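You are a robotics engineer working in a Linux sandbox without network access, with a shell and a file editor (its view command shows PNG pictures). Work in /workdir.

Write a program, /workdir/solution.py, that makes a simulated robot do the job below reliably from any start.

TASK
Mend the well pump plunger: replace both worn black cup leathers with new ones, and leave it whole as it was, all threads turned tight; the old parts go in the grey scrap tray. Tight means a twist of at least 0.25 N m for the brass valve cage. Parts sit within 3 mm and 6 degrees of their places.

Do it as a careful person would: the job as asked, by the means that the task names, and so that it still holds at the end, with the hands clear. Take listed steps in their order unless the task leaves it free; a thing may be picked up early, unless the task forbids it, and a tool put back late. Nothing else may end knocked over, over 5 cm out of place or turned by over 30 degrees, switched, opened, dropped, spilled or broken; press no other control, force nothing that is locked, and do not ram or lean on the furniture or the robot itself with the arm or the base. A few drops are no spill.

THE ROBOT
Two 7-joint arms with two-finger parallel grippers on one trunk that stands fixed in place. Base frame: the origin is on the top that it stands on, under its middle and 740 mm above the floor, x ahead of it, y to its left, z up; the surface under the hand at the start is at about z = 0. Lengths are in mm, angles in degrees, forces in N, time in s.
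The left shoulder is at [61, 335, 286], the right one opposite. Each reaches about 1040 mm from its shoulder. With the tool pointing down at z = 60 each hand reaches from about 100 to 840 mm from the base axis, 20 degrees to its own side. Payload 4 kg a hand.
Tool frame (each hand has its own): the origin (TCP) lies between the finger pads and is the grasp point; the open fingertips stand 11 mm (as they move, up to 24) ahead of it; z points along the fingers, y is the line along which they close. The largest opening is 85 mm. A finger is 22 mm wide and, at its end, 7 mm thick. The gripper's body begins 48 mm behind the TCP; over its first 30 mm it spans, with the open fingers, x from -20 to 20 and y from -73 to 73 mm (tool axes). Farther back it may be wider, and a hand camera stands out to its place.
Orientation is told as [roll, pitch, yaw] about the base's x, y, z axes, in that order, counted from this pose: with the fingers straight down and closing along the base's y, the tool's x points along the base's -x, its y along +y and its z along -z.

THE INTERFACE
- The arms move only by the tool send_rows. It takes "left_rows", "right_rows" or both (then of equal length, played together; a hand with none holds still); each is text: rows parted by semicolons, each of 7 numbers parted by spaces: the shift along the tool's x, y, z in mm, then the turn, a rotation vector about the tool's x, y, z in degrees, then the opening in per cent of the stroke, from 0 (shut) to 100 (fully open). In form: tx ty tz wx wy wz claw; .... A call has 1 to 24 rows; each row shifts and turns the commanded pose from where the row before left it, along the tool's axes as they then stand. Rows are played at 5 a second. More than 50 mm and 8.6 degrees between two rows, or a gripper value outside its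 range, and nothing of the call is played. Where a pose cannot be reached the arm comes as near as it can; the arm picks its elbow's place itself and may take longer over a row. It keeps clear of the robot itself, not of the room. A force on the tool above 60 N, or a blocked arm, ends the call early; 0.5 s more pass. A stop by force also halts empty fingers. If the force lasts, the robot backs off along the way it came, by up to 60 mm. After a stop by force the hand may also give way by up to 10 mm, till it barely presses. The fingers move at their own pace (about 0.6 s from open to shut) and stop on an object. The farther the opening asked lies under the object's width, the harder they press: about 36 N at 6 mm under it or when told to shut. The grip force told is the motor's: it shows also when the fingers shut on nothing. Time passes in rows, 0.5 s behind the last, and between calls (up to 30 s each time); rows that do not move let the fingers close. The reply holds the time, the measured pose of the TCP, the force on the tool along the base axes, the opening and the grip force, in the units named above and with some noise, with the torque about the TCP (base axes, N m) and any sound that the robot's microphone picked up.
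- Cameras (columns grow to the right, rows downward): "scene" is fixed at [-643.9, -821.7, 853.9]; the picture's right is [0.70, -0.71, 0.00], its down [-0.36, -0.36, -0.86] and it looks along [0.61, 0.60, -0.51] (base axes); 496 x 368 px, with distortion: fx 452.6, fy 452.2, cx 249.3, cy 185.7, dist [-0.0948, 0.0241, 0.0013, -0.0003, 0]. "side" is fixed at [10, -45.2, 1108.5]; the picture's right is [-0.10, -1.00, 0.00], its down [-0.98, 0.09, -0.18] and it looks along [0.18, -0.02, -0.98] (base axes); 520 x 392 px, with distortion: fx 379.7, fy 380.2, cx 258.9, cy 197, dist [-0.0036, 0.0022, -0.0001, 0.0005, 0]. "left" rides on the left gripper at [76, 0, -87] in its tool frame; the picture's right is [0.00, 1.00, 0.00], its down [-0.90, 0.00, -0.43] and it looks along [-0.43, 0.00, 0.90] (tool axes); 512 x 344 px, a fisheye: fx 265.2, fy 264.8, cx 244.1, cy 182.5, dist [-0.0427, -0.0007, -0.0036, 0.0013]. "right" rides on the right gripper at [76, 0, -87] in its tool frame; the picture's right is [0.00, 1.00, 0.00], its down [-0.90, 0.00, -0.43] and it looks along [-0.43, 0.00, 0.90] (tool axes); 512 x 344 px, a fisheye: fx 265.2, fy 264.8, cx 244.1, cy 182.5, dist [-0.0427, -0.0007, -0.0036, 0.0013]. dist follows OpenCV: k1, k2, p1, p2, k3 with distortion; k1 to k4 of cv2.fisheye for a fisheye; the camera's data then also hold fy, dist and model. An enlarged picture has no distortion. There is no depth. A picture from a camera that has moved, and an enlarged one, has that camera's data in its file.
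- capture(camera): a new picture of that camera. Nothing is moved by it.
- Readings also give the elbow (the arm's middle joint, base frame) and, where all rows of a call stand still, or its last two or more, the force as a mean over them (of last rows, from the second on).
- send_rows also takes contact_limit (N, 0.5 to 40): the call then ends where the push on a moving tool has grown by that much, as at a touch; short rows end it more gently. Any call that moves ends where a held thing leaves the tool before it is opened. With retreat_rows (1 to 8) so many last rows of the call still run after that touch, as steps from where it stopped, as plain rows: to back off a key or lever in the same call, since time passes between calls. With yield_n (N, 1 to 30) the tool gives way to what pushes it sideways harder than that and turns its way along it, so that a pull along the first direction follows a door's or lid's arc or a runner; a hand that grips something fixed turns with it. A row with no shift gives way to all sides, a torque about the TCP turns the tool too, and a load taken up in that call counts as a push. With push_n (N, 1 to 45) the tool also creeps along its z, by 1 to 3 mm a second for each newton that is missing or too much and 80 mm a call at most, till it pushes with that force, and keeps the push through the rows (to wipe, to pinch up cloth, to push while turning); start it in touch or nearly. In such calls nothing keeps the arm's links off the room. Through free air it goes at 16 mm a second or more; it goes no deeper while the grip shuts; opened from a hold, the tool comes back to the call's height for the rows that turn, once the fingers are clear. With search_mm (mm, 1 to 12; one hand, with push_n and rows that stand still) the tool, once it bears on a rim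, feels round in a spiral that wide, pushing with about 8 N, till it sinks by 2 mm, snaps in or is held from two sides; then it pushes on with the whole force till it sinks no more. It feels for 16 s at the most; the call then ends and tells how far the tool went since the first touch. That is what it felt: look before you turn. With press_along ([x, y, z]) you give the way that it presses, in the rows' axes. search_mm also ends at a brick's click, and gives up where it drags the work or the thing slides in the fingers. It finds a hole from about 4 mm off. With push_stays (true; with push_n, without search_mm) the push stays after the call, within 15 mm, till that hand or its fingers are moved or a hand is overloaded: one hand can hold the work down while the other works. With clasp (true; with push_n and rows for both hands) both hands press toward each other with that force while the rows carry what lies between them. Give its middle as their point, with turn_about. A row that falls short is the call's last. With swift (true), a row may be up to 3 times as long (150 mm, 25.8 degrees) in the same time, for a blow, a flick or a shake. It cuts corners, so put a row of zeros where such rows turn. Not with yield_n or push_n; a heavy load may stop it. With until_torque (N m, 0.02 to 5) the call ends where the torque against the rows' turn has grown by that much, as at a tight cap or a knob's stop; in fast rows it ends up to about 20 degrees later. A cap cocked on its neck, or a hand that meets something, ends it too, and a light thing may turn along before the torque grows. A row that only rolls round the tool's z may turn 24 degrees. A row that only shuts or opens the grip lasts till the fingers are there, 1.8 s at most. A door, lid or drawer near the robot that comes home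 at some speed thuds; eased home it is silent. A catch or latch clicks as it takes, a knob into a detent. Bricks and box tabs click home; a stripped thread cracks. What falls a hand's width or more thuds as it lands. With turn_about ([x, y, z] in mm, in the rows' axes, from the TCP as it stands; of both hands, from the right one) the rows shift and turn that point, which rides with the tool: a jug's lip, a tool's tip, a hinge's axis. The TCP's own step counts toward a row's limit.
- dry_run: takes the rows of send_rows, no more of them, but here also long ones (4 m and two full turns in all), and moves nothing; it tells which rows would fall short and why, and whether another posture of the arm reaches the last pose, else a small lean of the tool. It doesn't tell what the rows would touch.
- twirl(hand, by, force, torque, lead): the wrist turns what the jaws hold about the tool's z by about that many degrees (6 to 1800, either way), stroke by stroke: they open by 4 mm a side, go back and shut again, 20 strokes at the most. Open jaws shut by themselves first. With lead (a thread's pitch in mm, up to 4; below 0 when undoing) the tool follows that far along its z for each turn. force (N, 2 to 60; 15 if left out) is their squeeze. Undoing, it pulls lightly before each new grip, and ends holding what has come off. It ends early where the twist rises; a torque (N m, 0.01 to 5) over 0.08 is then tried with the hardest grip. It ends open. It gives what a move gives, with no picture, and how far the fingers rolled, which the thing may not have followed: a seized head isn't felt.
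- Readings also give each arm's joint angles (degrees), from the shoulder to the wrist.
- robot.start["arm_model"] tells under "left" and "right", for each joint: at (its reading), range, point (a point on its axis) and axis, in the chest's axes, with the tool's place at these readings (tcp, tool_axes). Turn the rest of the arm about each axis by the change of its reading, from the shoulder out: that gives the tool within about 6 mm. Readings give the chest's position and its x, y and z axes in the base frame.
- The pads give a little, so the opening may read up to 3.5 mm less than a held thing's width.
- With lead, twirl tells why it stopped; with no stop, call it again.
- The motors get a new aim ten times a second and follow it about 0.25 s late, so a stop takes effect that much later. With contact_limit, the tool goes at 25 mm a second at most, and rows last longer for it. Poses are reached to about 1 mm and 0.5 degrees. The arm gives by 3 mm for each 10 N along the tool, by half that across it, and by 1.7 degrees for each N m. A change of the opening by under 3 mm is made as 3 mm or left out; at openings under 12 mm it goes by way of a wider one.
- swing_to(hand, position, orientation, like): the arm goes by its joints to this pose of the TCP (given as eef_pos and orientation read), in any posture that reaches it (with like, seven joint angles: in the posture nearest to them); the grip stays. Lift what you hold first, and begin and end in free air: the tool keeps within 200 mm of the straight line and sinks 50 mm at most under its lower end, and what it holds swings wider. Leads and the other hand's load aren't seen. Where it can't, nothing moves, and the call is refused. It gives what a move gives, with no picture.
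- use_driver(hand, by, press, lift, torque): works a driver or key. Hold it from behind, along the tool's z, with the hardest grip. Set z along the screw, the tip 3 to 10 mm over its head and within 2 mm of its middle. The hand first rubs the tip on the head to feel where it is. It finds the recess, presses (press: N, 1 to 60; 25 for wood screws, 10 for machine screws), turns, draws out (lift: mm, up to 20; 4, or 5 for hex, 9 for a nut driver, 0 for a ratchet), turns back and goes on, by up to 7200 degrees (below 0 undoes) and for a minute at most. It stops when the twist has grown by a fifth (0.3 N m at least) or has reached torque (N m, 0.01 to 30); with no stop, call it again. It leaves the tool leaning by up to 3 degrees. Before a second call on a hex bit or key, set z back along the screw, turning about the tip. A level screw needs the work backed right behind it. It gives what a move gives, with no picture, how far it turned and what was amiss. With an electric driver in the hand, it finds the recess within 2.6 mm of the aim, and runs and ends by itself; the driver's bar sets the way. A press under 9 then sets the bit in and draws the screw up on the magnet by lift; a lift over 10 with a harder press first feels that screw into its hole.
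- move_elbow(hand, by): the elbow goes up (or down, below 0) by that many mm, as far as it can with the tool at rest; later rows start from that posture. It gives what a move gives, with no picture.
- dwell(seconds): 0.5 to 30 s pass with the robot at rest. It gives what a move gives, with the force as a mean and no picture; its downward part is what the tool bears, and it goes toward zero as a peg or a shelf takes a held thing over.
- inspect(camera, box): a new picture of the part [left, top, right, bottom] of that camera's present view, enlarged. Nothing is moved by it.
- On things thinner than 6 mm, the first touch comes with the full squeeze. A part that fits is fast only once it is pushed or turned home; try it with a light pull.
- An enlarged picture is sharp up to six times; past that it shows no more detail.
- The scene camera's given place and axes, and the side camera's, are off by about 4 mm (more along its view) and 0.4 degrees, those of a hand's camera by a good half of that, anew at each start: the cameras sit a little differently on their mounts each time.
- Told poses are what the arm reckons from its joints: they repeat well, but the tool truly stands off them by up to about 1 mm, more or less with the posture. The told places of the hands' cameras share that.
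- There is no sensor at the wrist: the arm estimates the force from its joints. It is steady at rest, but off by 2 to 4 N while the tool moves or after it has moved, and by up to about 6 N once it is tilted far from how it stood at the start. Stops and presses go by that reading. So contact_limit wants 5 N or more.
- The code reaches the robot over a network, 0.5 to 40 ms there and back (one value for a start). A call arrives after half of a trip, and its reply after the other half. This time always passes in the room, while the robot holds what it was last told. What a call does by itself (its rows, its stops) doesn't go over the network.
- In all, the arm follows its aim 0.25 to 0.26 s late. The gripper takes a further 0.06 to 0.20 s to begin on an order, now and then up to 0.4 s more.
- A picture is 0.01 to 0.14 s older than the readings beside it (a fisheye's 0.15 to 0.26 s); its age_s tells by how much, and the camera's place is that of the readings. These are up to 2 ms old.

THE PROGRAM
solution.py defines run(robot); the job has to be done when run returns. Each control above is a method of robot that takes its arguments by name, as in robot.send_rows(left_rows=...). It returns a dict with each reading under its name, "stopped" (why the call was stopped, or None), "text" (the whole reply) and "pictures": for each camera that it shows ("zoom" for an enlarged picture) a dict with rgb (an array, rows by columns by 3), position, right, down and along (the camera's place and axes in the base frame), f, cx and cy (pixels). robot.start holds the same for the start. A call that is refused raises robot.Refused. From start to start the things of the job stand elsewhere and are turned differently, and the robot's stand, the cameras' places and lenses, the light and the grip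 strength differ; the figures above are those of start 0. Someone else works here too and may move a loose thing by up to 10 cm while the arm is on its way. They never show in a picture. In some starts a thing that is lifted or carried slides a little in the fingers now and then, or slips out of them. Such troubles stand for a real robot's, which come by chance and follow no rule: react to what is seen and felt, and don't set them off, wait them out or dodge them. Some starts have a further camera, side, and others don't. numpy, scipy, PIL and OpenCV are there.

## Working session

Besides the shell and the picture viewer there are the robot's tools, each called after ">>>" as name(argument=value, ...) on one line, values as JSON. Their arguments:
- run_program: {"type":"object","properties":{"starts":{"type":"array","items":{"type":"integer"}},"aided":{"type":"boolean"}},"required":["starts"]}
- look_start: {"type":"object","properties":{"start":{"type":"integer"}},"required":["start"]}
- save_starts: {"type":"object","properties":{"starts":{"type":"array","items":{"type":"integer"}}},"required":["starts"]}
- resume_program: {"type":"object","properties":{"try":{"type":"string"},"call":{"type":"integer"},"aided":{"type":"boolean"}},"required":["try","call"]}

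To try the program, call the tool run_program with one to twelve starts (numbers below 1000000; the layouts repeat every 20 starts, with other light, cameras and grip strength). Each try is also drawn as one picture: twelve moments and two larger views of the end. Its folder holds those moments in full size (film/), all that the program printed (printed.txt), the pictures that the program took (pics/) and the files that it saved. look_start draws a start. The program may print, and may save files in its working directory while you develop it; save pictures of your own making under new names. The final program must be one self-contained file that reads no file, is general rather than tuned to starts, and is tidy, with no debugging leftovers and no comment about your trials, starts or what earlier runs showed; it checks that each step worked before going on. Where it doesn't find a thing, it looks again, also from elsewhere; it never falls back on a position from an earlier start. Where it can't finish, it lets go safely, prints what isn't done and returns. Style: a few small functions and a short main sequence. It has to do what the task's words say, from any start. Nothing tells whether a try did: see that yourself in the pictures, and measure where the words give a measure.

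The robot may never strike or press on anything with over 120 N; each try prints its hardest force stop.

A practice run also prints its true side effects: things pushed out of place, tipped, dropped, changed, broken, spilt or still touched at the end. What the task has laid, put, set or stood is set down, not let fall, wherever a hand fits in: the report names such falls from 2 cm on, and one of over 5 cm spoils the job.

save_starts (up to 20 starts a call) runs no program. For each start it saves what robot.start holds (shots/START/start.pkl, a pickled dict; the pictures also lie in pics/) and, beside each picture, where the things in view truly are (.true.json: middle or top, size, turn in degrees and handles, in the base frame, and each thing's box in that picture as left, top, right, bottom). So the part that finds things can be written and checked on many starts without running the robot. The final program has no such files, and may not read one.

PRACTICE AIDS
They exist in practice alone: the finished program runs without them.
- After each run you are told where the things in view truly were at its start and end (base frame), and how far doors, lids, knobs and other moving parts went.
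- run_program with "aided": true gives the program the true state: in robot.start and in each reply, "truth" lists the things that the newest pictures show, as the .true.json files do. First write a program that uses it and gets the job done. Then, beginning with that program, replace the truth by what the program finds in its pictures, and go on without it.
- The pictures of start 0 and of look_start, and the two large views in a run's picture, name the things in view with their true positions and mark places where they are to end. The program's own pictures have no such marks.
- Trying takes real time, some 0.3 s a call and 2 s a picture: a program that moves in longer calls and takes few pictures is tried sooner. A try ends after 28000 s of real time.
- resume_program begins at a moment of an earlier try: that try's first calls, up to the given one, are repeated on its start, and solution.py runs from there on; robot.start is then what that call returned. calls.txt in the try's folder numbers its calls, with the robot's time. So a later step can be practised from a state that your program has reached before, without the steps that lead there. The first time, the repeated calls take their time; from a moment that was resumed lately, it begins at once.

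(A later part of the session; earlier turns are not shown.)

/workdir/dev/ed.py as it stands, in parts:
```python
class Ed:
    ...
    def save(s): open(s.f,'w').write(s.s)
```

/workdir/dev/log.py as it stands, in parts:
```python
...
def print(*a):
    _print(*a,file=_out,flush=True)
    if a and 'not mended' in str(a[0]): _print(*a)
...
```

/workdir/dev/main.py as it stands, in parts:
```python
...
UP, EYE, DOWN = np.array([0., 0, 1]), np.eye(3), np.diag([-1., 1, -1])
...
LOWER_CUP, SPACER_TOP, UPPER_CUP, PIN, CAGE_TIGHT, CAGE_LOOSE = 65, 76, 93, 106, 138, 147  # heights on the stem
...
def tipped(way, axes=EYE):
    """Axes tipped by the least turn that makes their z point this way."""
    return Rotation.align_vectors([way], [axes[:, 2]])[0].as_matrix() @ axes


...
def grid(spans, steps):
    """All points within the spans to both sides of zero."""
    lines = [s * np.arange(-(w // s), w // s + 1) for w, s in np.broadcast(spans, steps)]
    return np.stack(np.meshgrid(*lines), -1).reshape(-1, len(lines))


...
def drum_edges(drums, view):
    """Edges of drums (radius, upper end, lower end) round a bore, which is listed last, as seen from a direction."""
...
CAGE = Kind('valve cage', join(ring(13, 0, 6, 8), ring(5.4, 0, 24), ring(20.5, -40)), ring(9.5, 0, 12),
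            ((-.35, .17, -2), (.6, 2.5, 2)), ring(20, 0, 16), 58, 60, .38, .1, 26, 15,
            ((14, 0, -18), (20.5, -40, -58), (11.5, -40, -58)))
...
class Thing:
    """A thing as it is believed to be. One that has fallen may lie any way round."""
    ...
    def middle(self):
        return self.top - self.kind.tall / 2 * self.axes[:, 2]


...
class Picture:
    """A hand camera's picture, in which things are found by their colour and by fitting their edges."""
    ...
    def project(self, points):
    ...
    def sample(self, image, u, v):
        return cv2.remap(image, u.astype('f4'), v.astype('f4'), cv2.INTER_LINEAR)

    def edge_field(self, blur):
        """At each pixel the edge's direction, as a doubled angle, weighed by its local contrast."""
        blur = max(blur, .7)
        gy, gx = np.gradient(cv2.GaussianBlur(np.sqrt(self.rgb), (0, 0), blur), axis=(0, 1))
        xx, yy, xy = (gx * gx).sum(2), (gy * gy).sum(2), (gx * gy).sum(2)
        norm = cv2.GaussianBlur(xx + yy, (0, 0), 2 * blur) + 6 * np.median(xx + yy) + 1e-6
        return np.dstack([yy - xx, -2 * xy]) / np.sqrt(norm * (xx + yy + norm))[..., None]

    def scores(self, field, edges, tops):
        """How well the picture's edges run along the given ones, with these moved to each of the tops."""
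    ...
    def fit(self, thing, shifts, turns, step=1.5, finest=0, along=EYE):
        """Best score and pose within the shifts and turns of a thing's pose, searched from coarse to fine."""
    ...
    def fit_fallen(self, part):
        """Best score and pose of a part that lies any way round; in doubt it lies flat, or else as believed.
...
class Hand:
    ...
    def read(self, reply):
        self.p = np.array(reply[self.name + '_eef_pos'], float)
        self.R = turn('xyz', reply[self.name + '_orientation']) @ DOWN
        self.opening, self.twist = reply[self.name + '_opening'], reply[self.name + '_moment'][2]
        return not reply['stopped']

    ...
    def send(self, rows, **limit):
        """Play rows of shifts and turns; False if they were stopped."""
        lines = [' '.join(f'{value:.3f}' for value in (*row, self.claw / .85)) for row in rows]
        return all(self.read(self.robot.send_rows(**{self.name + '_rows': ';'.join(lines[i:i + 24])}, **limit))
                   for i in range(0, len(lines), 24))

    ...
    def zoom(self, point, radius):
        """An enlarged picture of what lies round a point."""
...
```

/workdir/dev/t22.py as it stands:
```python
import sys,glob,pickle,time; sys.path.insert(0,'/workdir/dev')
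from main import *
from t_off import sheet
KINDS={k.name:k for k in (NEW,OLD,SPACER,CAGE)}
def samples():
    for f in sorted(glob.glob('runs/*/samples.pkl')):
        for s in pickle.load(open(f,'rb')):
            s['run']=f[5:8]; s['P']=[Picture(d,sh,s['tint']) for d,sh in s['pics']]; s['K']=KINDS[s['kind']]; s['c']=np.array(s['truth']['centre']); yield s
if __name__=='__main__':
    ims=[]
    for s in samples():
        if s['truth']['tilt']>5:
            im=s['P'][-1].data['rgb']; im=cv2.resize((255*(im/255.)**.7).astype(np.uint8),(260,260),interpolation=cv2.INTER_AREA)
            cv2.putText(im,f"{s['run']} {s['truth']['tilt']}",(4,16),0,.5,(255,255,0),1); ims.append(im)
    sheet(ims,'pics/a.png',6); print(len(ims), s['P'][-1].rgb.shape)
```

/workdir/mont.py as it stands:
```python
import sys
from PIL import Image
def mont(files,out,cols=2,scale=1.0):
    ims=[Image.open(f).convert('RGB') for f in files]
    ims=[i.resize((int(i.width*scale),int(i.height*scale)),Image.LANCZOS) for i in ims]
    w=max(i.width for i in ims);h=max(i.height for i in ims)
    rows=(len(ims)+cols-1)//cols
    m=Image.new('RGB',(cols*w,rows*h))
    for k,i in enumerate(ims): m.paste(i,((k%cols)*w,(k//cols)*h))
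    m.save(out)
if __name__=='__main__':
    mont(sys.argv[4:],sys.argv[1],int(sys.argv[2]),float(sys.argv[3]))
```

View /tmp/m87.png

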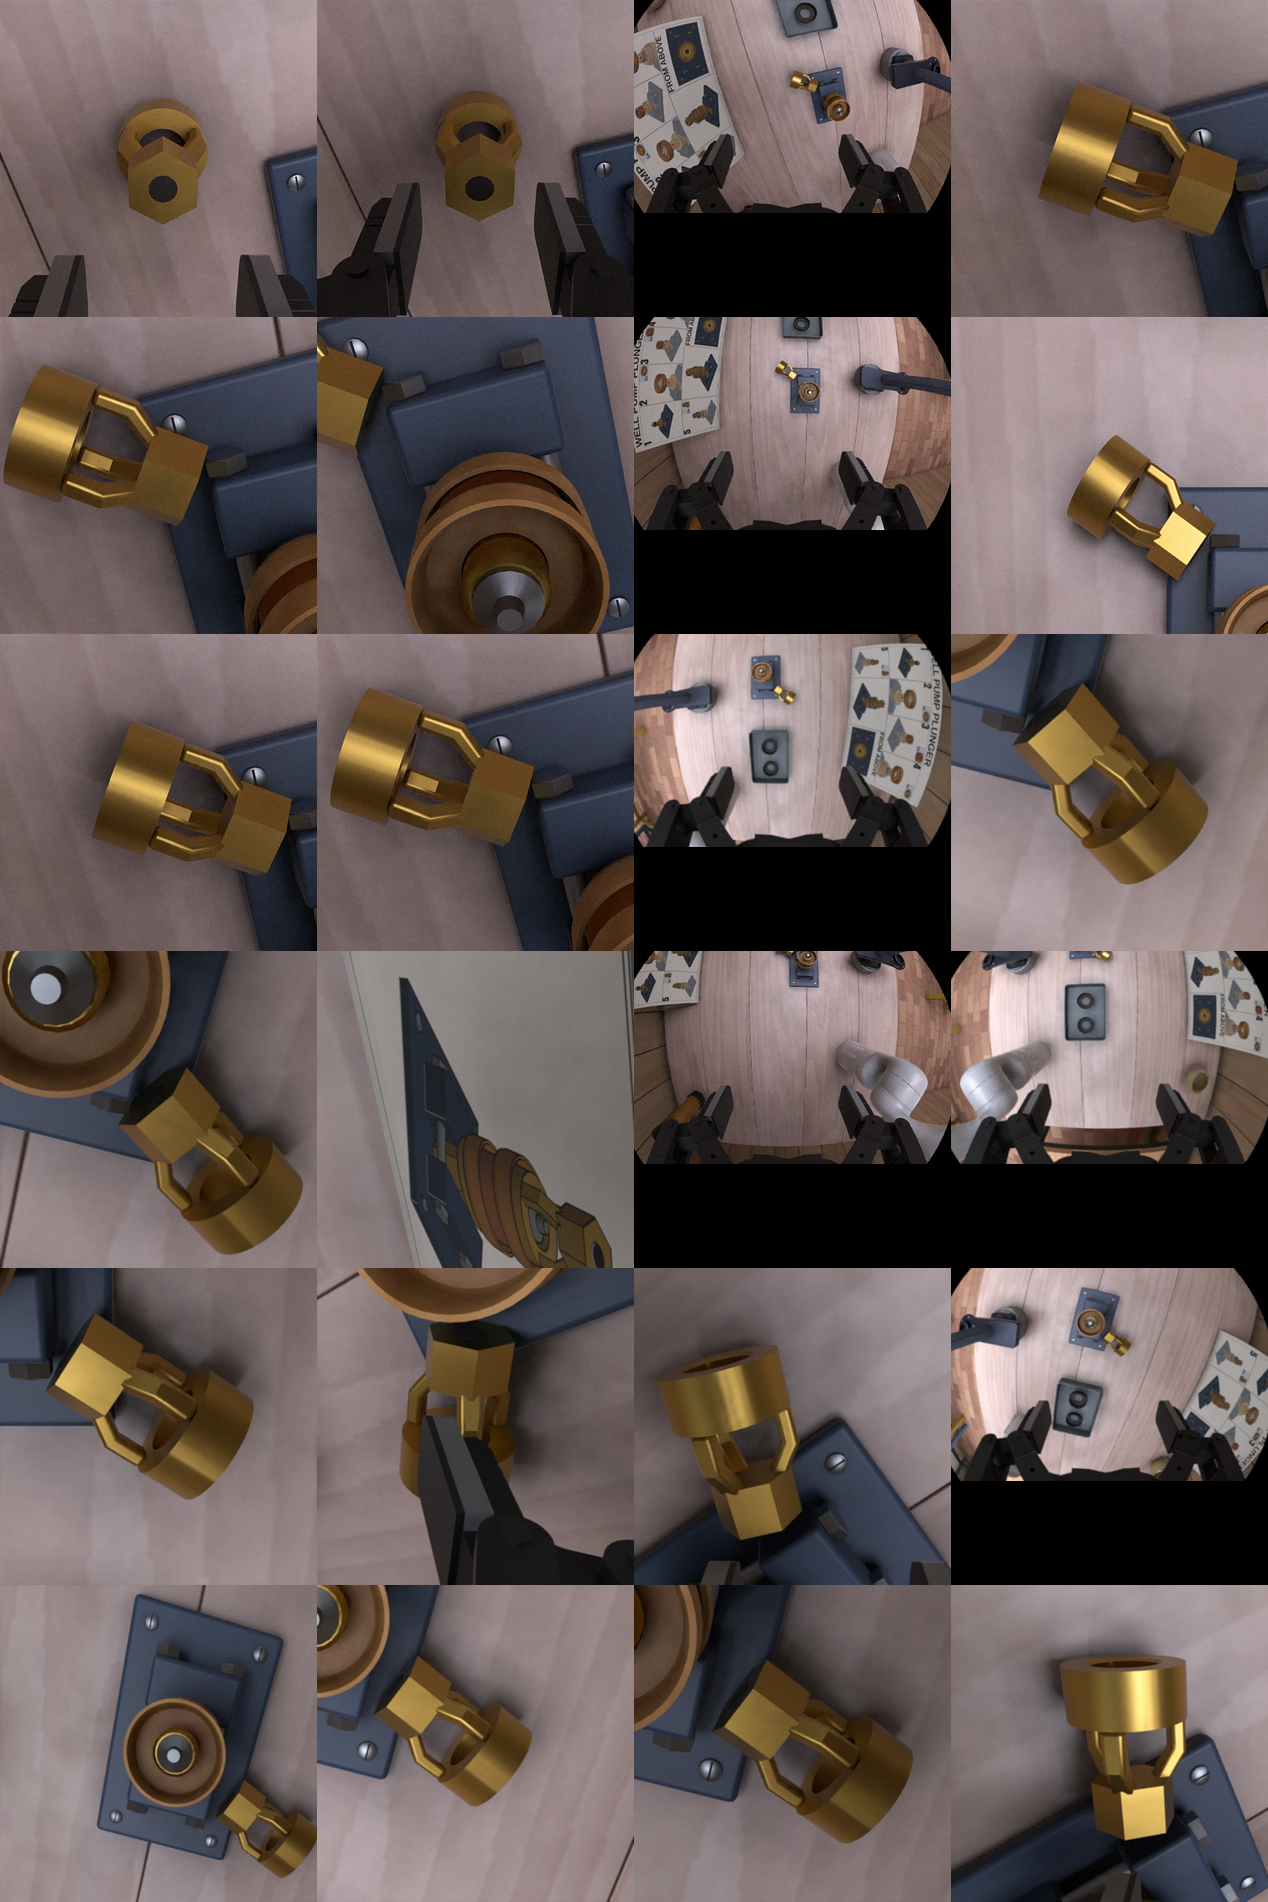

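```bash
cd /workdir; P=runs/043_start89/pics; ls $P | grep png | sed -n '52,58p' | tr '\n' ' '; python3 mont.py /tmp/m89.png 6 0.45 $(ls $P/*.png | sed -n '56,200p'); sed -n 300,505p runs/043_start89/calls.txt | sed 's/send_rows/sr/' | tr '\n' ';'
```

```text
317_zoom.png 320_zoom.png 327_zoom.png 336_zoom.png 341_zoom.png 344_zoom.png 354_right.png 300 402.3 s sr;301 403.3 s dwell;302 403.3 s inspect;303 404.4 s sr;304 405.5 s dwell;305 405.5 s inspect;306 407.0 s sr;307 408.4 s sr;308 409.3 s sr;309 410.8 s sr;310 411.9 s sr;311 412.8 s sr;312 413.9 s sr;313 415.0 s dwell;314 415.0 s capture;315 416.5 s dwell;316 416.5 s inspect;317 417.8 s dwell;318 417.8 s inspect;319 419.1 s dwell;320 419.1 s inspect;321 421.0 s sr;322 421.9 s sr;323 422.9 s dwell;324 422.9 s inspect;325 433.9 s sr;326 434.7 s sr;327 435.6 s sr;328 436.6 s dwell;329 436.6 s inspect;330 447.1 s sr;331 448.2 s sr;332 449.1 s sr;333 450.2 s dwell;334 450.2 s inspect;335 460.9 s sr;336 463.2 s sr;337 464.2 s dwell;338 464.2 s capture;339 467.9 s sr;340 469.6 s sr;341 470.6 s dwell;342 470.6 s inspect;343 481.3 s sr;344 482.2 s sr;345 483.1 s sr;346 484.1 s dwell;347 484.1 s inspect;348 495.6 s sr;349 497.9 s sr;350 500.9 s swing_to;351 504.5 s swing_to;352 505.7 s sr;353 506.7 s dwell;354 506.7 s capture;355 509.1 s sr;356 510.0 s sr;357 511.0 s dwell;358 511.0 s inspect;359 521.9 s sr;360 522.7 s sr;361 523.7 s sr;362 524.7 s dwell;363 524.7 s inspect;364 536.3 s sr;365 538.0 s sr;366 540.2 s sr;367 540.9 s sr;368 544.5 s swing_to;369 548.1 s swing_to;370 549.9 s sr;371 550.9 s dwell;372 550.9 s capture;373 554.3 s sr;374 555.2 s sr;375 556.2 s dwell;376 556.3 s inspect;377 567.7 s sr;378 568.7 s sr;379 569.7 s sr;380 570.7 s dwell;381 570.7 s inspect;382 582.4 s sr;383 583.3 s sr;384 584.2 s sr;385 585.2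 s dwell;386 585.3 s inspect;387 597.5 s sr;388 598.2 s sr;389 599.1 s sr;390 600.1 s dwell;391 600.1 s inspect;392 611.6 s sr;393 616.3 s sr;394 620.5 s swing_to;395 624.1 s swing_to;396 626.0 s sr;397 627.0 s dwell;398 627.0 s capture;399 628.3 s dwell;400 628.3 s inspect;401 630.8 s sr;402 631.7 s sr;403 632.8 s dwell;404 632.8 s inspect;405 642.0 s sr;406 642.7 s sr;407 643.6 s sr;408 644.6 s dwell;409 644.6 s inspect;410 655.3 s sr;411 658.9 s sr;412 663.1 s sr;413 663.8 s sr;414 667.2 s swing_to;415 670.8 s swing_to;416 672.9 s sr;417 673.9 s dwell;418 673.9 s capture;419 675.3 s dwell;420 675.3 s inspect;421 677.9 s sr;422 678.8 s sr;423 679.8 s dwell;424 679.8 s inspect;425 688.9 s sr;426 689.7 s sr;427 690.6 s sr;428 691.6 s dwell;429 691.6 s inspect;430 702.3 s sr;431 704.6 s sr;432 708.6 s swing_to;433 712.2 s swing_to;434 713.5 s sr;435 714.5 s dwell;436 714.5 s capture;437 717.8 s sr;438 718.7 s sr;439 719.7 s dwell;440 719.7 s inspect;441 730.5 s sr;442 731.2 s sr;443 732.1 s sr;444 733.1 s dwell;445 733.2 s inspect;446 745.3 s sr;447 747.0 s sr;448 750.6 s swing_to;449 754.4 s swing_to;450 758.9 s sr;451 760.1 s sr;452 761.1 s dwell;453 761.1 s inspect;454 771.9 s sr;455 773.2 s sr;456 774.6 s sr;457 775.7 s sr;458 778.8 s sr;459 779.7 s sr;460 781.0 s sr;461 786.4 s sr;462 788.0 s sr;463 789.2 s sr;464 790.2 s dwell;465 790.2 s inspect;466 801.4 s sr;467 804.4 s sr;468 805.4 s dwell;469 805.4 s capture;470 806.7 s dwell;471 806.8 s inspect;472 808.5 s sr;473 809.4 s sr;474 810.4 s dwell;475 810.4 s inspect;476 821.6 s sr;477 823.9 s sr;478 826.8 s sr;479 827.5 s sr;480 828.8 s sr;481 830.9 s swing_to;482 834.5 s swing_to;483 837.0 s sr;484 838.3 s sr;485 839.3 s dwell;486 839.4 s inspect;487 850.7 s sr;488 851.9 s sr;489 852.6 s sr;490 854.6 s sr;491 860.4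 s sr;492 861.2 s sr;493 862.3 s sr;494 863.3 s dwell;495 863.3 s inspect;496 874.5 s sr;497 875.8 s sr;498 876.5 s sr;499 878.5 s sr;500 882.5 s sr;501 885.1 s swing_to;502 888.8 s swing_to;503 889.5 s sr;504 893.2 s swing_to;
```

View /tmp/m89.png

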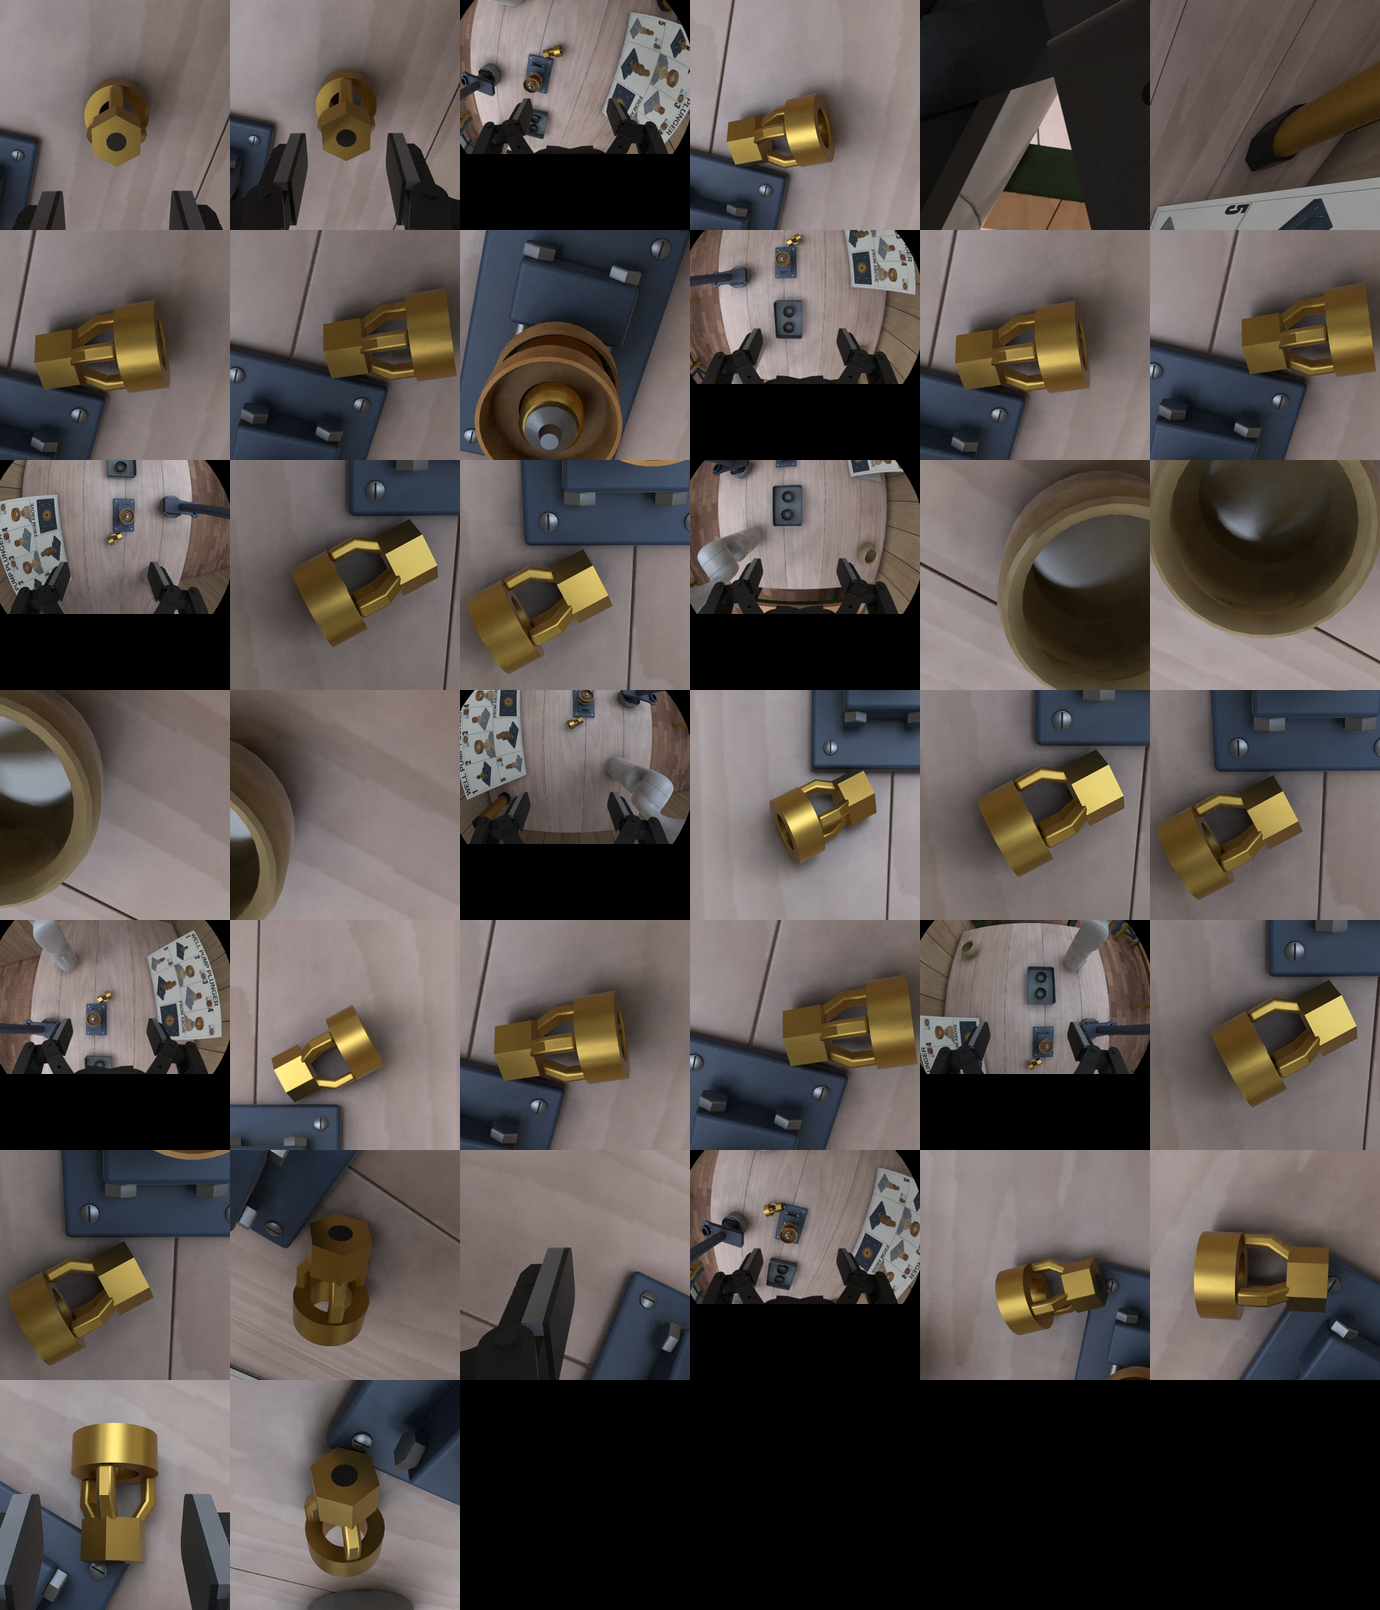

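```bash
cd /workdir/dev; cat t24.py; cat droptest.py; cat > mk.py <<'E'
"""state of a plain run from its pictures"""
import json,sys,glob,os,numpy as np
from PIL import Image
exec(open('/workdir/dev/main.py').read())
def load(f):
    j=json.load(open(f[:-4]+'.json')); d={k:(np.array(v) if isinstance(v,list) and k!='dist' else v) for k,v in j.items()}
    d['rgb']=np.array(Image.open(f).convert('RGB')); return d
if __name__=='__main__':
    print(open(sys.argv[1]+'/pics/024_zoom.json').read()); print(open(sys.argv[1]+'/pics/013_right.json').read())
E
python3 mk.py ../runs/043_start87
```

```text
import re,glob,numpy as np,collections
D=collections.defaultdict(list)
for f in sorted(glob.glob('runs/01[23]_*/log.txt')):
    where='';last=None;survey=0
    for l in open(f):
        m=re.match(r' *\d+ [lr] (capture|inspect) (.*)',l)
        if m: where=m[2]
        if l.startswith('== move'): survey=1
        m=re.match(r' +fit (.*) from .* -> \[.*, (\S+)\] yaw.*score=(\S+)',l)
        if m:
            last=(m[1],float(m[3]))
            if 'find' not in where and float(m[3])>.3: D[(m[1],where.split('<')[-1],'stem' if float(m[2])>60 else 'table')].append(float(m[3]))
        if l.startswith('  -> find found'): D[(last[0],'find',survey)].append(last[1])
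for k,v in sorted(D.items(),key=str): print(k,len(v),np.round(np.percentile(v,[0,10,50,100]),2))

def run(robot):
    b=resumed(robot)
    steps=[(b.cage,b.table_places),(b.old[0],b.tray_places),(b.spacer,b.table_places),(b.old[1],b.tray_places),(b.new[0],b.stem_places),(b.spacer,b.stem_places),(b.new[1],b.stem_places)]
    try:
        for i,(part,places) in enumerate(steps[:STEPS]):
            g=i and b.grasp(part,places)
            if i==0 or g and b.take(part,*g):
                print('== DROP',part.kind.name,drop(b,part))
            b.move(part,places)
        if STEPS>6: b.fit_cage()
        b.check_scrap()
    except (Unfinished, robot.Refused) as trouble:
        print('The plunger is not mended:', trouble)
        b.let_go()
    b.leave()
STEPS=7
{"position": [282.1, 81.3, 287.3], "right": [0.3322, -0.9432, -0.0006], "down": [-0.851, -0.3, 0.4309], "along": [-0.4066, -0.1426, -0.9024], "f": 1203.9, "cx": 258.6, "cy": 246.2, "age_s": 0.19}
{"position": [269.7, -29.4, 498.6], "right": [1.0, -0.0036, 0.006], "down": [-0.005, -0.963, 0.2692], "along": [0.0048, -0.2693, -0.9631], "f": 265.2, "cx": 244.1, "cy": 182.5, "fy": 264.8, "dist": [-0.0427, -0.0007, -0.0036, 0.0013], "model": "fisheye", "age_s": 0.198}
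```

```bash
cd /workdir/dev; cat > mk.py <<'E'
"""state of a plain run from its pictures"""
import json,sys,glob,os,numpy as np
from PIL import Image
exec(open('/workdir/dev/main.py').read())
def load(f):
    j=json.load(open(f[:-4]+'.json')); d={k:(np.array(v) if isinstance(v,list) and k!='dist' else v) for k,v in j.items()}
    d['rgb']=np.array(Image.open(f).convert('RGB')); return d
CT=np.array([[0,1,0],[-.9,0,-.43],[-.43,0,.9]]); CT=CT/np.linalg.norm(CT,axis=1)[:,None]
def toolR(d): return np.array([d['right'],d['down'],d['along']]).T@CT
def cal(run,stem):
    fs=sorted(glob.glob(run+'/pics/*.png')); out=[]; groups=[]
    for f in fs:
        n=int(os.path.basename(f)[:3])
        if n<5: continue
        if not f.endswith('zoom.png'): groups.append([f])
        elif groups: groups[-1].append(f)
    for side in 'right','left':
        gs=[g for g in groups if g[0].endswith(side+'.png') and int(os.path.basename(g[0])[:3])<70]
        d=load(gs[0][0]); p=Picture(d); table=grid((140,250,0),10)+(230,90*(1 if side=='left' else -1),0)
        tint=np.median(p.sample(p.tints,*p.project(table[None]))[0],0)
        rows=[];seen=[]
        for f in gs[-1][2:]:
            d=load(f); R=toolR(d); p=Picture(d)
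            if len(seen)==3: break
            sc,c=p.fit(Thing(CAGE,np.array([*stem,CAGE_TIGHT])),(12,12,9),(0,0,30))
            if sc>CAGE.least: rows.append(np.c_[EYE[:,:2],-R]); seen.append((c.top,c.top-p.position))
        h=np.mean([t[2] for t,_ in seen]); tops=[t+r*(h-t[2])/r[2]-CAGE_TIGHT*UP for t,r in seen]
        s=np.linalg.lstsq(np.vstack(rows),np.concatenate(tops),rcond=None)[0]
        out.append([np.round(s[:2],2).tolist(),np.round(s[2:],2).tolist(),np.round(tint,2).astype(float).round(2).tolist()])
    return out
if __name__=='__main__':
    print(cal(sys.argv[1],[float(a) for a in sys.argv[2:4]]))
E
python3 mk.py ../runs/043_start87 210 50; python3 mk.py ../runs/043_start89 210 50
cat > t40.py <<'E'
from mk import *
import time
for run,a,b in (('043_start87',352,470),('043_start89',355,550)):
    c=cal('../runs/'+run,[210,50])
    for f in sorted(glob.glob(f'../runs/{run}/pics/*zoom.png')):
        n=int(os.path.basename(f)[:3])
        if not a<=n<=b: continue
        d=load(f); p=Picture(d)
        # the ray through the picture's middle, at z=22
        h,w=d['rgb'].shape[:2]; ray=d['along']+(w/2-d['cx'])/d['f']*d['right']+(h/2-d['cy'])/d['f']*d['down']
        m=d['position']+ray*(22-d['position'][2])/ray[2]
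        t=time.time(); sc,s=p.fit_fallen(Thing(CAGE,m+29*UP,fallen=True))
        print(run,n,np.round(d['position']),'at',np.round(m),'->',np.round(s.middle()),np.round(s.axes[:,2],2),round(sc,2),round(time.time()-t,1),flush=True)
E
python3 t40.py
```

```text
[[[210.14, 50.7], [-2.76, -1.13, -2.72], [0.09, -0.01, 5.12]], [[210.02, 49.26], [-1.41, -0.68, -1.12], [0.13, -0.01, 4.94]]]
[[[209.91, 50.4], [2.69, -0.15, -4.99], [0.08, 0.0, 4.88]], [[210.35, 50.53], [1.98, 1.14, 2.63], [0.07, 0.0, 4.93]]]
043_start87 354 [254. -85. 248.] at [274. -15.  22.] -> [285. -10.   0.] [-0.02  0.04  1.  ] 0.0 9.9
043_start87 360 [232. -69. 247.] at [251.   2.  22.] -> [268.  -8.  12.] [-0.79  0.59 -0.16] 0.37 9.7
043_start87 365 [196. -33. 248.] at [214.  37.  22.] -> [212.  62.  16.] [-0.02  0.05  1.  ] 0.0 9.2
043_start87 372 [270.  29. 499.] at [282. -26.  22.] -> [265. -10.  23.] [-0.83  0.55  0.06] 0.6 9.7
043_start87 376 [256. -89. 248.] at [274. -18.  22.] -> [261.  -1.   2.] [-0.83  0.48  0.3 ] 0.0 9.6
043_start87 381 [233. -71. 247.] at [253.  -1.  22.] -> [264.  -8.  20.] [-0.83  0.53  0.15] 0.55 9.4
043_start87 395 [249.  65. 247.] at [268.  -6.  22.] -> [267.  -3.  17.] [-0.81  0.59  0.06] 0.69 10.0
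043_start87 401 [228.  81. 248.] at [246.  10.  22.] -> [262.   2.  30.] [-0.78  0.6   0.19] 0.41 9.8
043_start87 406 [596.  56. 249.] at [577. -16.  22.] -> [563. -23.  38.] [0.26 0.06 0.96] 0.24 9.7
043_start87 433 [272.  63. 247.] at [272. -11.  22.] -> [267.  -4.  19.] [-0.82  0.57  0.08] 0.69 9.7
043_start87 439 [228.  92. 193.] at [270.  -2.  22.] -> [263.  -6.  18.] [-0.81  0.58  0.06] 0.54 9.8
043_start87 451 [324. -37. 201.] at [271.  -8.  22.] -> [290.  -3.  35.] [ 0.15 -0.11  0.98] 0.29 10.2
043_start87 457 [225.  86. 386.] at [196.  50.  22.] -> [211.  53.  49.] [ 0.02 -0.04 -1.  ] 0.0 8.0
043_start87 459 [225.  86. 386.] at [286.  15.  22.] -> [274.  17.  16.] [-0.91  0.4   0.06] 0.64 9.4
043_start87 463 [249.  90. 248.] at [268.  18.  22.] -> [274.  17.  18.] [-0.91  0.41  0.05] 0.67 9.9
043_start87 469 [349.  26. 190.] at [281.  16.  22.] -> [288.   4.  15.] [0.21 0.02 0.98] 0.0 8.5
043_start89 356 [283. 230. 387.] at [260. 162.  22.] -> [259. 150.  12.] [-0.06  0.09  0.99] 0.0 9.4
043_start89 358 [283. 230. 387.] at [  46. -521.   22.] -> [  29. -540.   35.] [0.14 0.02 0.99] 0.23 9.9
043_start89 360 [283. 230. 387.] at [555. 509.  22.] -> [539. 482.  34.] [ 0.82 -0.    0.57] 0.35 8.3
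043_start89 364 [234. 223. 248.] at [251. 152.  22.] -> [244. 154.  38.] [0.25 0.43 0.86] 0.32 8.9
043_start89 370 [208. 211. 248.] at [226. 140.  22.] -> [241. 146.  22.] [0.18 0.43 0.89] 0.0 9.2
043_start89 375 [199. 128. 247.] at [217.  57.  22.] -> [216.  45.  51.] [-0.03 -0.    1.  ] 0.0 8.3
043_start89 384 [232. 224. 246.] at [251. 153.  22.] -> [244. 152.  34.] [0.21 0.44 0.87] 0.33 9.1
043_start89 389 [209. 209. 247.] at [227. 138.  22.] -> [241. 149.  32.] [0.16 0.42 0.89] 0.3 10.3
043_start89 401 [257.  74. 247.] at [258. 147.  22.] -> [248. 150.  21.] [-0.89 -0.42 -0.17] 0.62 9.6
043_start89 407 [232.  61. 248.] at [233. 133.  22.] -> [242. 142.  17.] [0.68 0.14 0.72] 0.0 9.9
043_start89 421 [ 646. -349.  248.] at [ 583. -386.   22.] -> [ 603. -388.   40.] [0.26 0.08 0.96] 0.29 9.5
043_start89 426 [ 636. -391.  248.] at [ 572. -426.   22.] -> [ 584. -435.   21.] [-0.    0.29  0.96] 0.0 9.1
043_start89 432 [ 676. -426.  248.] at [ 613. -461.   22.] -> [ 606. -471.   38.] [-0.9   0.    0.44] 0.32 9.2
043_start89 437 [ 707. -430.  248.] at [ 643. -465.   22.] -> [ 653. -454.   32.] [ 0.03 -0.38  0.93] 0.16 10.5
043_start89 447 [271. 221. 499.] at [261. 146.  22.] -> [248. 149.  18.] [-0.89 -0.43 -0.14] 0.66 9.6
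043_start89 451 [256.  74. 248.] at [256. 147.  22.] -> [247. 151.  20.] [-0.89 -0.43 -0.16] 0.58 9.9
043_start89 456 [231.  62. 248.] at [233. 135.  22.] -> [247. 149.  22.] [-0.89 -0.45 -0.12] 0.61 10.1
043_start89 468 [270.  42. 516.] at [259. 159.  22.] -> [246. 147.  13.] [-0.89 -0.45 -0.05] 0.48 8.6
043_start89 472 [232. 223. 247.] at [251. 153.  22.] -> [260. 157.  29.] [-0.17  0.11  0.98] 0.28 8.6
043_start89 478 [209. 210. 248.] at [227. 139.  22.] -> [242. 143.  19.] [0.21 0.36 0.91] 0.0 10.1
043_start89 489 [256.  74. 248.] at [258. 147.  22.] -> [247. 150.  20.] [-0.89 -0.44 -0.15] 0.64 9.6
043_start89 495 [232.  60. 248.] at [233. 132.  22.] -> [247. 148.  22.] [-0.89 -0.45 -0.12] 0.58 8.7
043_start89 503 [115. 100. 126.] at [230. 144.  22.] -> [251. 149.  16.] [-0.89 -0.43 -0.15] 0.7 9.6
043_start89 516 [209. 174. 216.] at [242. 150.  22.] -> [245. 136.   4.] [0.01 0.14 0.99] 0.0 9.0
043_start89 522 [201. 207. 387.] at [132. 110.  22.] -> [144.  91.   9.] [0.89 0.45 0.02] 0.0 8.7
043_start89 526 [107. 166. 248.] at [142. 103.  22.] -> [146.  96.  18.] [0.87 0.48 0.11] 0.74 8.7
043_start89 538 [165. 111. 233.] at [147.  99.  22.] -> [148.  99.  23.] [0.87 0.49 0.09] 0.7 9.1
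043_start89 547 [267. 168. 137.] at [153. 104.  22.] -> [144.  98.  25.] [0.88 0.46 0.09] 0.65 8.6
```

```bash
cd /workdir/dev; cat > t41.py <<'E'
from mk import *
ims=[]
for run,n,mid,ax in [('89',364,(247,149,21),(-.89,-.43,-.15)),('89',356,(247,149,21),(-.89,-.43,-.15)),('89',407,(247,149,21),(-.89,-.43,-.15)),('89',468,(247,149,21),(-.89,-.43,-.15)),('87',354,(266,-6,20),(-.82,.57,.07)),('87',376,(266,-6,20),(-.82,.57,.07)),('87',451,(274,17,18),(-.91,.41,.05)),('87',469,(274,17,18),(-.91,.41,.05))]:
    d=load(f'../runs/043_start{run}/pics/{n}_zoom.png'); p=Picture(d); ax=np.array(ax)/np.linalg.norm(ax); A=tipped(ax); ray=p.position-mid
    kind=CAGE._replace(edges=drum_edges(CAGE.drums,ray@A),rough=.75)
    sc,s=p.fit(Thing(kind,mid+29*ax,A),(6,6,6),(8,8,8),along=tipped(ray))
    field=p.edge_field(1.7*d['f']/np.linalg.norm(ray))
    print(run,n,round(sc,2),np.round(s.middle()),np.round(s.axes[:,2],2),'rough',p.scores(field,kind.edges@s.axes.T,s.top[None]))
    im=d['rgb'].copy(); u,v=p.project(s.top+kind.edges[0]@s.axes.T)
    for a,b in zip(u,v): cv2.circle(im,(int(a),int(b)),2,(0,255,0),-1)
    ims.append(cv2.resize(im,(420,420)))
Image.fromarray(np.vstack([np.hstack(ims[:4]),np.hstack(ims[4:])])).save('/tmp/o.png')
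E
python3 t41.py
```

```text
89 364 0.6 [247. 144.  14.] [-0.89 -0.43 -0.14] rough [0.43368875]
89 356 0.65 [247. 144.  13.] [-0.89 -0.45 -0.12] rough [0.56873908]
89 407 0.64 [248. 149.  21.] [-0.88 -0.45 -0.12] rough [0.45994273]
89 468 0.56 [247. 148.  12.] [-0.89 -0.43 -0.15] rough [0.48068267]
87 354 0.51 [265.  -8.  19.] [-0.82  0.57  0.06] rough [0.43929166]
87 376 0.59 [265. -10.  22.] [-0.82  0.58  0.03] rough [0.46954128]
87 451 0.59 [275.  12.  18.] [-0.91  0.4   0.06] rough [0.44721626]
87 469 0.63 [274.  10.  18.] [-0.92  0.39  0.05] rough [0.41969893]
```

View /tmp/o.png

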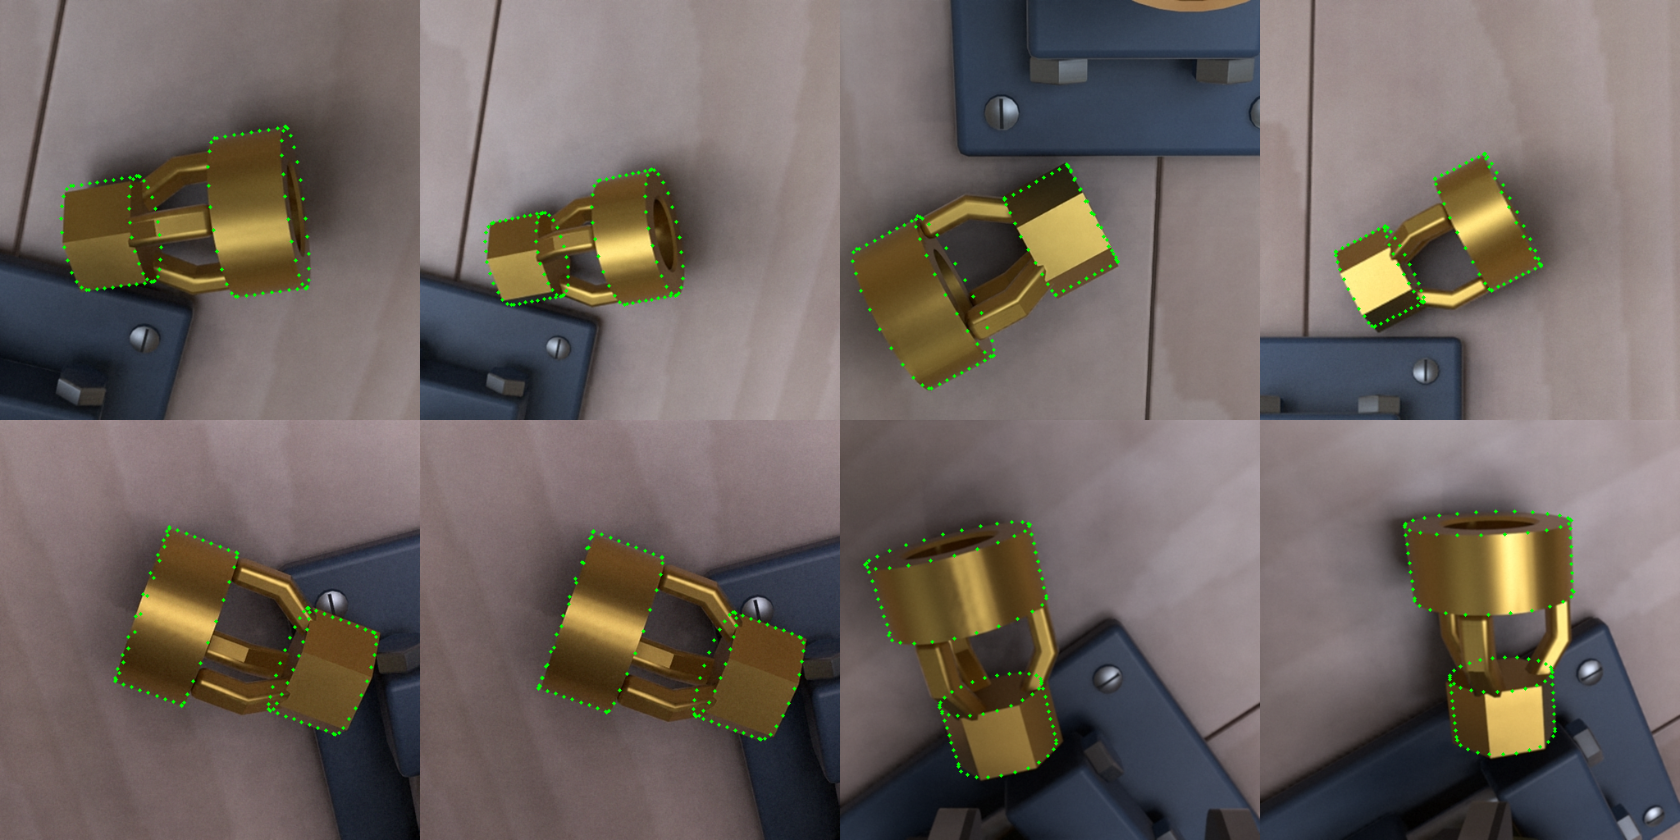

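```bash
cd /workdir/dev; cat t25.py; nproc; ls ../runs | tail -32 | tr '\n' ' '; ls ../runs/042_start53/pics | head; grep -c FALLEN ../runs/0*/log.txt | grep -v ':0'
```

```text
import sys,time; sys.path.insert(0,'/workdir/dev')
from t22 import *
rng=np.random.default_rng(0)
mode=sys.argv[1]
for s in samples():
    K=s['K']
    if mode=='b':
        P=s['P'][0]; t=time.process_time()
        B=P.blotches(Thing(K,s['last']),s['taken']+[np.array([*s['stem'],73])],s['stem'][0]+150)
        ray=s['c']-P.position; c=s['c']+ray*(22-s['c'][2])/ray[2]
        print(s['run'],f"{K.name:12s} tilt {s['truth']['tilt']:3d} z {s['c'][2]:3.0f} d {apart(s['c'],s['stem']):3.0f}",[int(apart(b.top,c)) for b in B],f'{time.process_time()-t:.1f}')
        continue
    for idx in (1,2):
        if len(s['P'])<=idx or s['truth']['tilt']<5: continue
        P=s['P'][idx]; ray=(s['c']-P.position)/np.linalg.norm(s['c']-P.position)
        g=Thing(K,s['c']+K.tall/2*UP+rng.uniform(-8,8,3)*(1,1,0)+ray*rng.uniform(-12,12))
        t=time.process_time(); sc,seen=P.fit_fallen(g); t=time.process_time()-t
        print(s['run'],idx,f"{K.name:12s} tilt {s['truth']['tilt']:3d} -> {np.degrees(np.arccos(seen.axes[2,2])):3.0f} err {np.round(seen.middle()-s['c'],1)} score {sc:.2f} cpu {t:.1f}")
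2
023_start52 024_start52 025_start52 026_start44 027_start51 028_start53 029_start55 030_start56 031_start50 032_start53 033_start53 034_start53 035_start44 036_start51 037_start44 038_start55 039_start56 040_start53 041_start53 042_start53 043_start80 043_start81 043_start82 043_start83 043_start84 043_start85 043_start86 043_start87 043_start88 043_start89 044_start87 044_start89 165_right.json
165_right.png
166_left.json
166_left.png
169_zoom.json
169_zoom.png
179_zoom.json
179_zoom.png
185_zoom.json
185_zoom.png
../runs/033_start53/log.txt:3
../runs/034_start53/log.txt:32
../runs/035_start44/log.txt:1
../runs/036_start51/log.txt:15
../runs/037_start44/log.txt:14
../runs/038_start55/log.txt:3
../runs/039_start56/log.txt:15
../runs/040_start53/log.txt:1
../runs/041_start53/log.txt:1
../runs/042_start53/log.txt:5
```

```bash
cd /workdir/dev; cat t22.py; time python3 t25.py f
```

```text
import sys,glob,pickle,time; sys.path.insert(0,'/workdir/dev')
from main import *
from t_off import sheet
KINDS={k.name:k for k in (NEW,OLD,SPACER,CAGE)}
def samples():
    for f in sorted(glob.glob('runs/*/samples.pkl')):
        for s in pickle.load(open(f,'rb')):
            s['run']=f[5:8]; s['P']=[Picture(d,sh,s['tint']) for d,sh in s['pics']]; s['K']=KINDS[s['kind']]; s['c']=np.array(s['truth']['centre']); yield s
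if __name__=='__main__':
    ims=[]
    for s in samples():
        if s['truth']['tilt']>5:
            im=s['P'][-1].data['rgb']; im=cv2.resize((255*(im/255.)**.7).astype(np.uint8),(260,260),interpolation=cv2.INTER_AREA)
            cv2.putText(im,f"{s['run']} {s['truth']['tilt']}",(4,16),0,.5,(255,255,0),1); ims.append(im)
    sheet(ims,'pics/a.png',6); print(len(ims), s['P'][-1].rgb.shape)
real	0m0.424s
user	0m0.593s
sys	0m0.032s
```

```bash
cd /workdir; time python3 dev/t25.py f
```

```text
025 1 valve cage   tilt  98 ->  98 err [ 0.1  2.1 -6.1] score 0.57 cpu 7.8
025 2 valve cage   tilt  98 ->  98 err [ 0.5  2.2 -4.9] score 0.58 cpu 8.4
025 1 worn leather tilt  35 ->  38 err [ 0.4 -0.7  6.7] score 0.54 cpu 4.4
025 2 worn leather tilt  35 ->  37 err [1.  0.8 1.1] score 0.54 cpu 5.5
025 1 spacer       tilt  29 ->  30 err [1.  0.  1.4] score 1.04 cpu 5.3
025 2 spacer       tilt  29 ->  32 err [ 1.2 -0.3  2.4] score 0.91 cpu 4.3
026 1 valve cage   tilt  98 ->   3 err [  2.9  -8.9 -22.6] score 0.00 cpu 7.4
026 2 valve cage   tilt  98 ->  94 err [ 0.7  4.1 -7.6] score 0.46 cpu 7.5
026 1 spacer       tilt  90 ->  88 err [-2.5 -1.5 -7.3] score 0.66 cpu 4.2
026 2 spacer       tilt  90 ->  88 err [-0.1 -0.3 -2. ] score 0.97 cpu 4.1
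026 1 worn leather tilt  37 ->  36 err [-0.1  0.2  6.2] score 0.73 cpu 4.8
026 2 worn leather tilt  37 ->  36 err [-0.1 -1.1  2.4] score 0.86 cpu 5.1
027 1 valve cage   tilt  98 ->  88 err [ 3.6 -0.9 14. ] score 0.42 cpu 8.7
027 2 valve cage   tilt  98 ->  98 err [ 0.2 -0.7 -0.6] score 0.76 cpu 8.2
027 1 spacer       tilt  90 ->  90 err [ 2.2  1.2 -3.4] score 0.85 cpu 4.6
027 2 spacer       tilt  90 ->  89 err [-0.1  0.7 -2.7] score 0.94 cpu 4.5
028 1 valve cage   tilt  90 ->  90 err [-0.3  0.3 -1.5] score 0.67 cpu 8.2
028 2 valve cage   tilt  90 ->  92 err [ 0.2 -0.4  1.6] score 0.59 cpu 9.3
028 1 spacer       tilt 180 ->   1 err [-0.4 -0.5  1. ] score 0.93 cpu 5.3
028 2 spacer       tilt 180 ->   5 err [ 0.4 -1.5  4.4] score 0.84 cpu 5.0
028 1 worn leather tilt 180 ->   2 err [ 1.4 -2.4  1.1] score 0.76 cpu 5.0
028 2 worn leather tilt 180 ->   2 err [ 0.  -0.6  1.5] score 0.91 cpu 4.1
028 1 new leather  tilt 180 -> 179 err [-0.9 -0.8  4.1] score 0.99 cpu 4.6
028 2 new leather  tilt 180 -> 178 err [ 0.4 -0.7  1.9] score 0.97 cpu 4.5
029 1 valve cage   tilt  96 ->  97 err [-0.5 -3.  -0.9] score 0.52 cpu 8.5
029 2 valve cage   tilt  96 ->  96 err [ 0.  -2.3 -0.2] score 0.64 cpu 8.5
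029 1 worn leather tilt  34 ->  15 err [-1.6 -4.5 -0.8] score 0.60 cpu 4.9
029 2 worn leather tilt  34 ->  17 err [-2.1 -4.9  2.1] score 0.56 cpu 4.7
030 1 valve cage   tilt  98 ->  98 err [ 0.2  0.7 -2. ] score 0.67 cpu 8.3
030 2 valve cage   tilt  98 ->  99 err [ 0.2 -0.1  0.3] score 0.59 cpu 8.0
031 1 valve cage   tilt  97 ->  10 err [ -8.2   9.1 -21.9] score 0.00 cpu 9.1
031 1 worn leather tilt  18 ->  21 err [ 0.2 -1.1 -5.7] score 0.85 cpu 4.8
031 2 worn leather tilt  18 ->  18 err [ 0.9  0.1 -3.8] score 0.85 cpu 4.8
031 1 spacer       tilt 180 ->   5 err [-1.1 -1.5  1.7] score 0.92 cpu 4.9
031 2 spacer       tilt 180 ->   1 err [-0.5 -1.2  1.7] score 0.90 cpu 4.6
031 1 worn leather tilt  13 ->  14 err [ 1.  -2.1  5.1] score 0.85 cpu 5.0
031 2 worn leather tilt  13 ->  12 err [-1.3 -2.9  5.6] score 0.67 cpu 4.1
real	3m41.780s
user	3m41.369s
sys	0m0.416s
```

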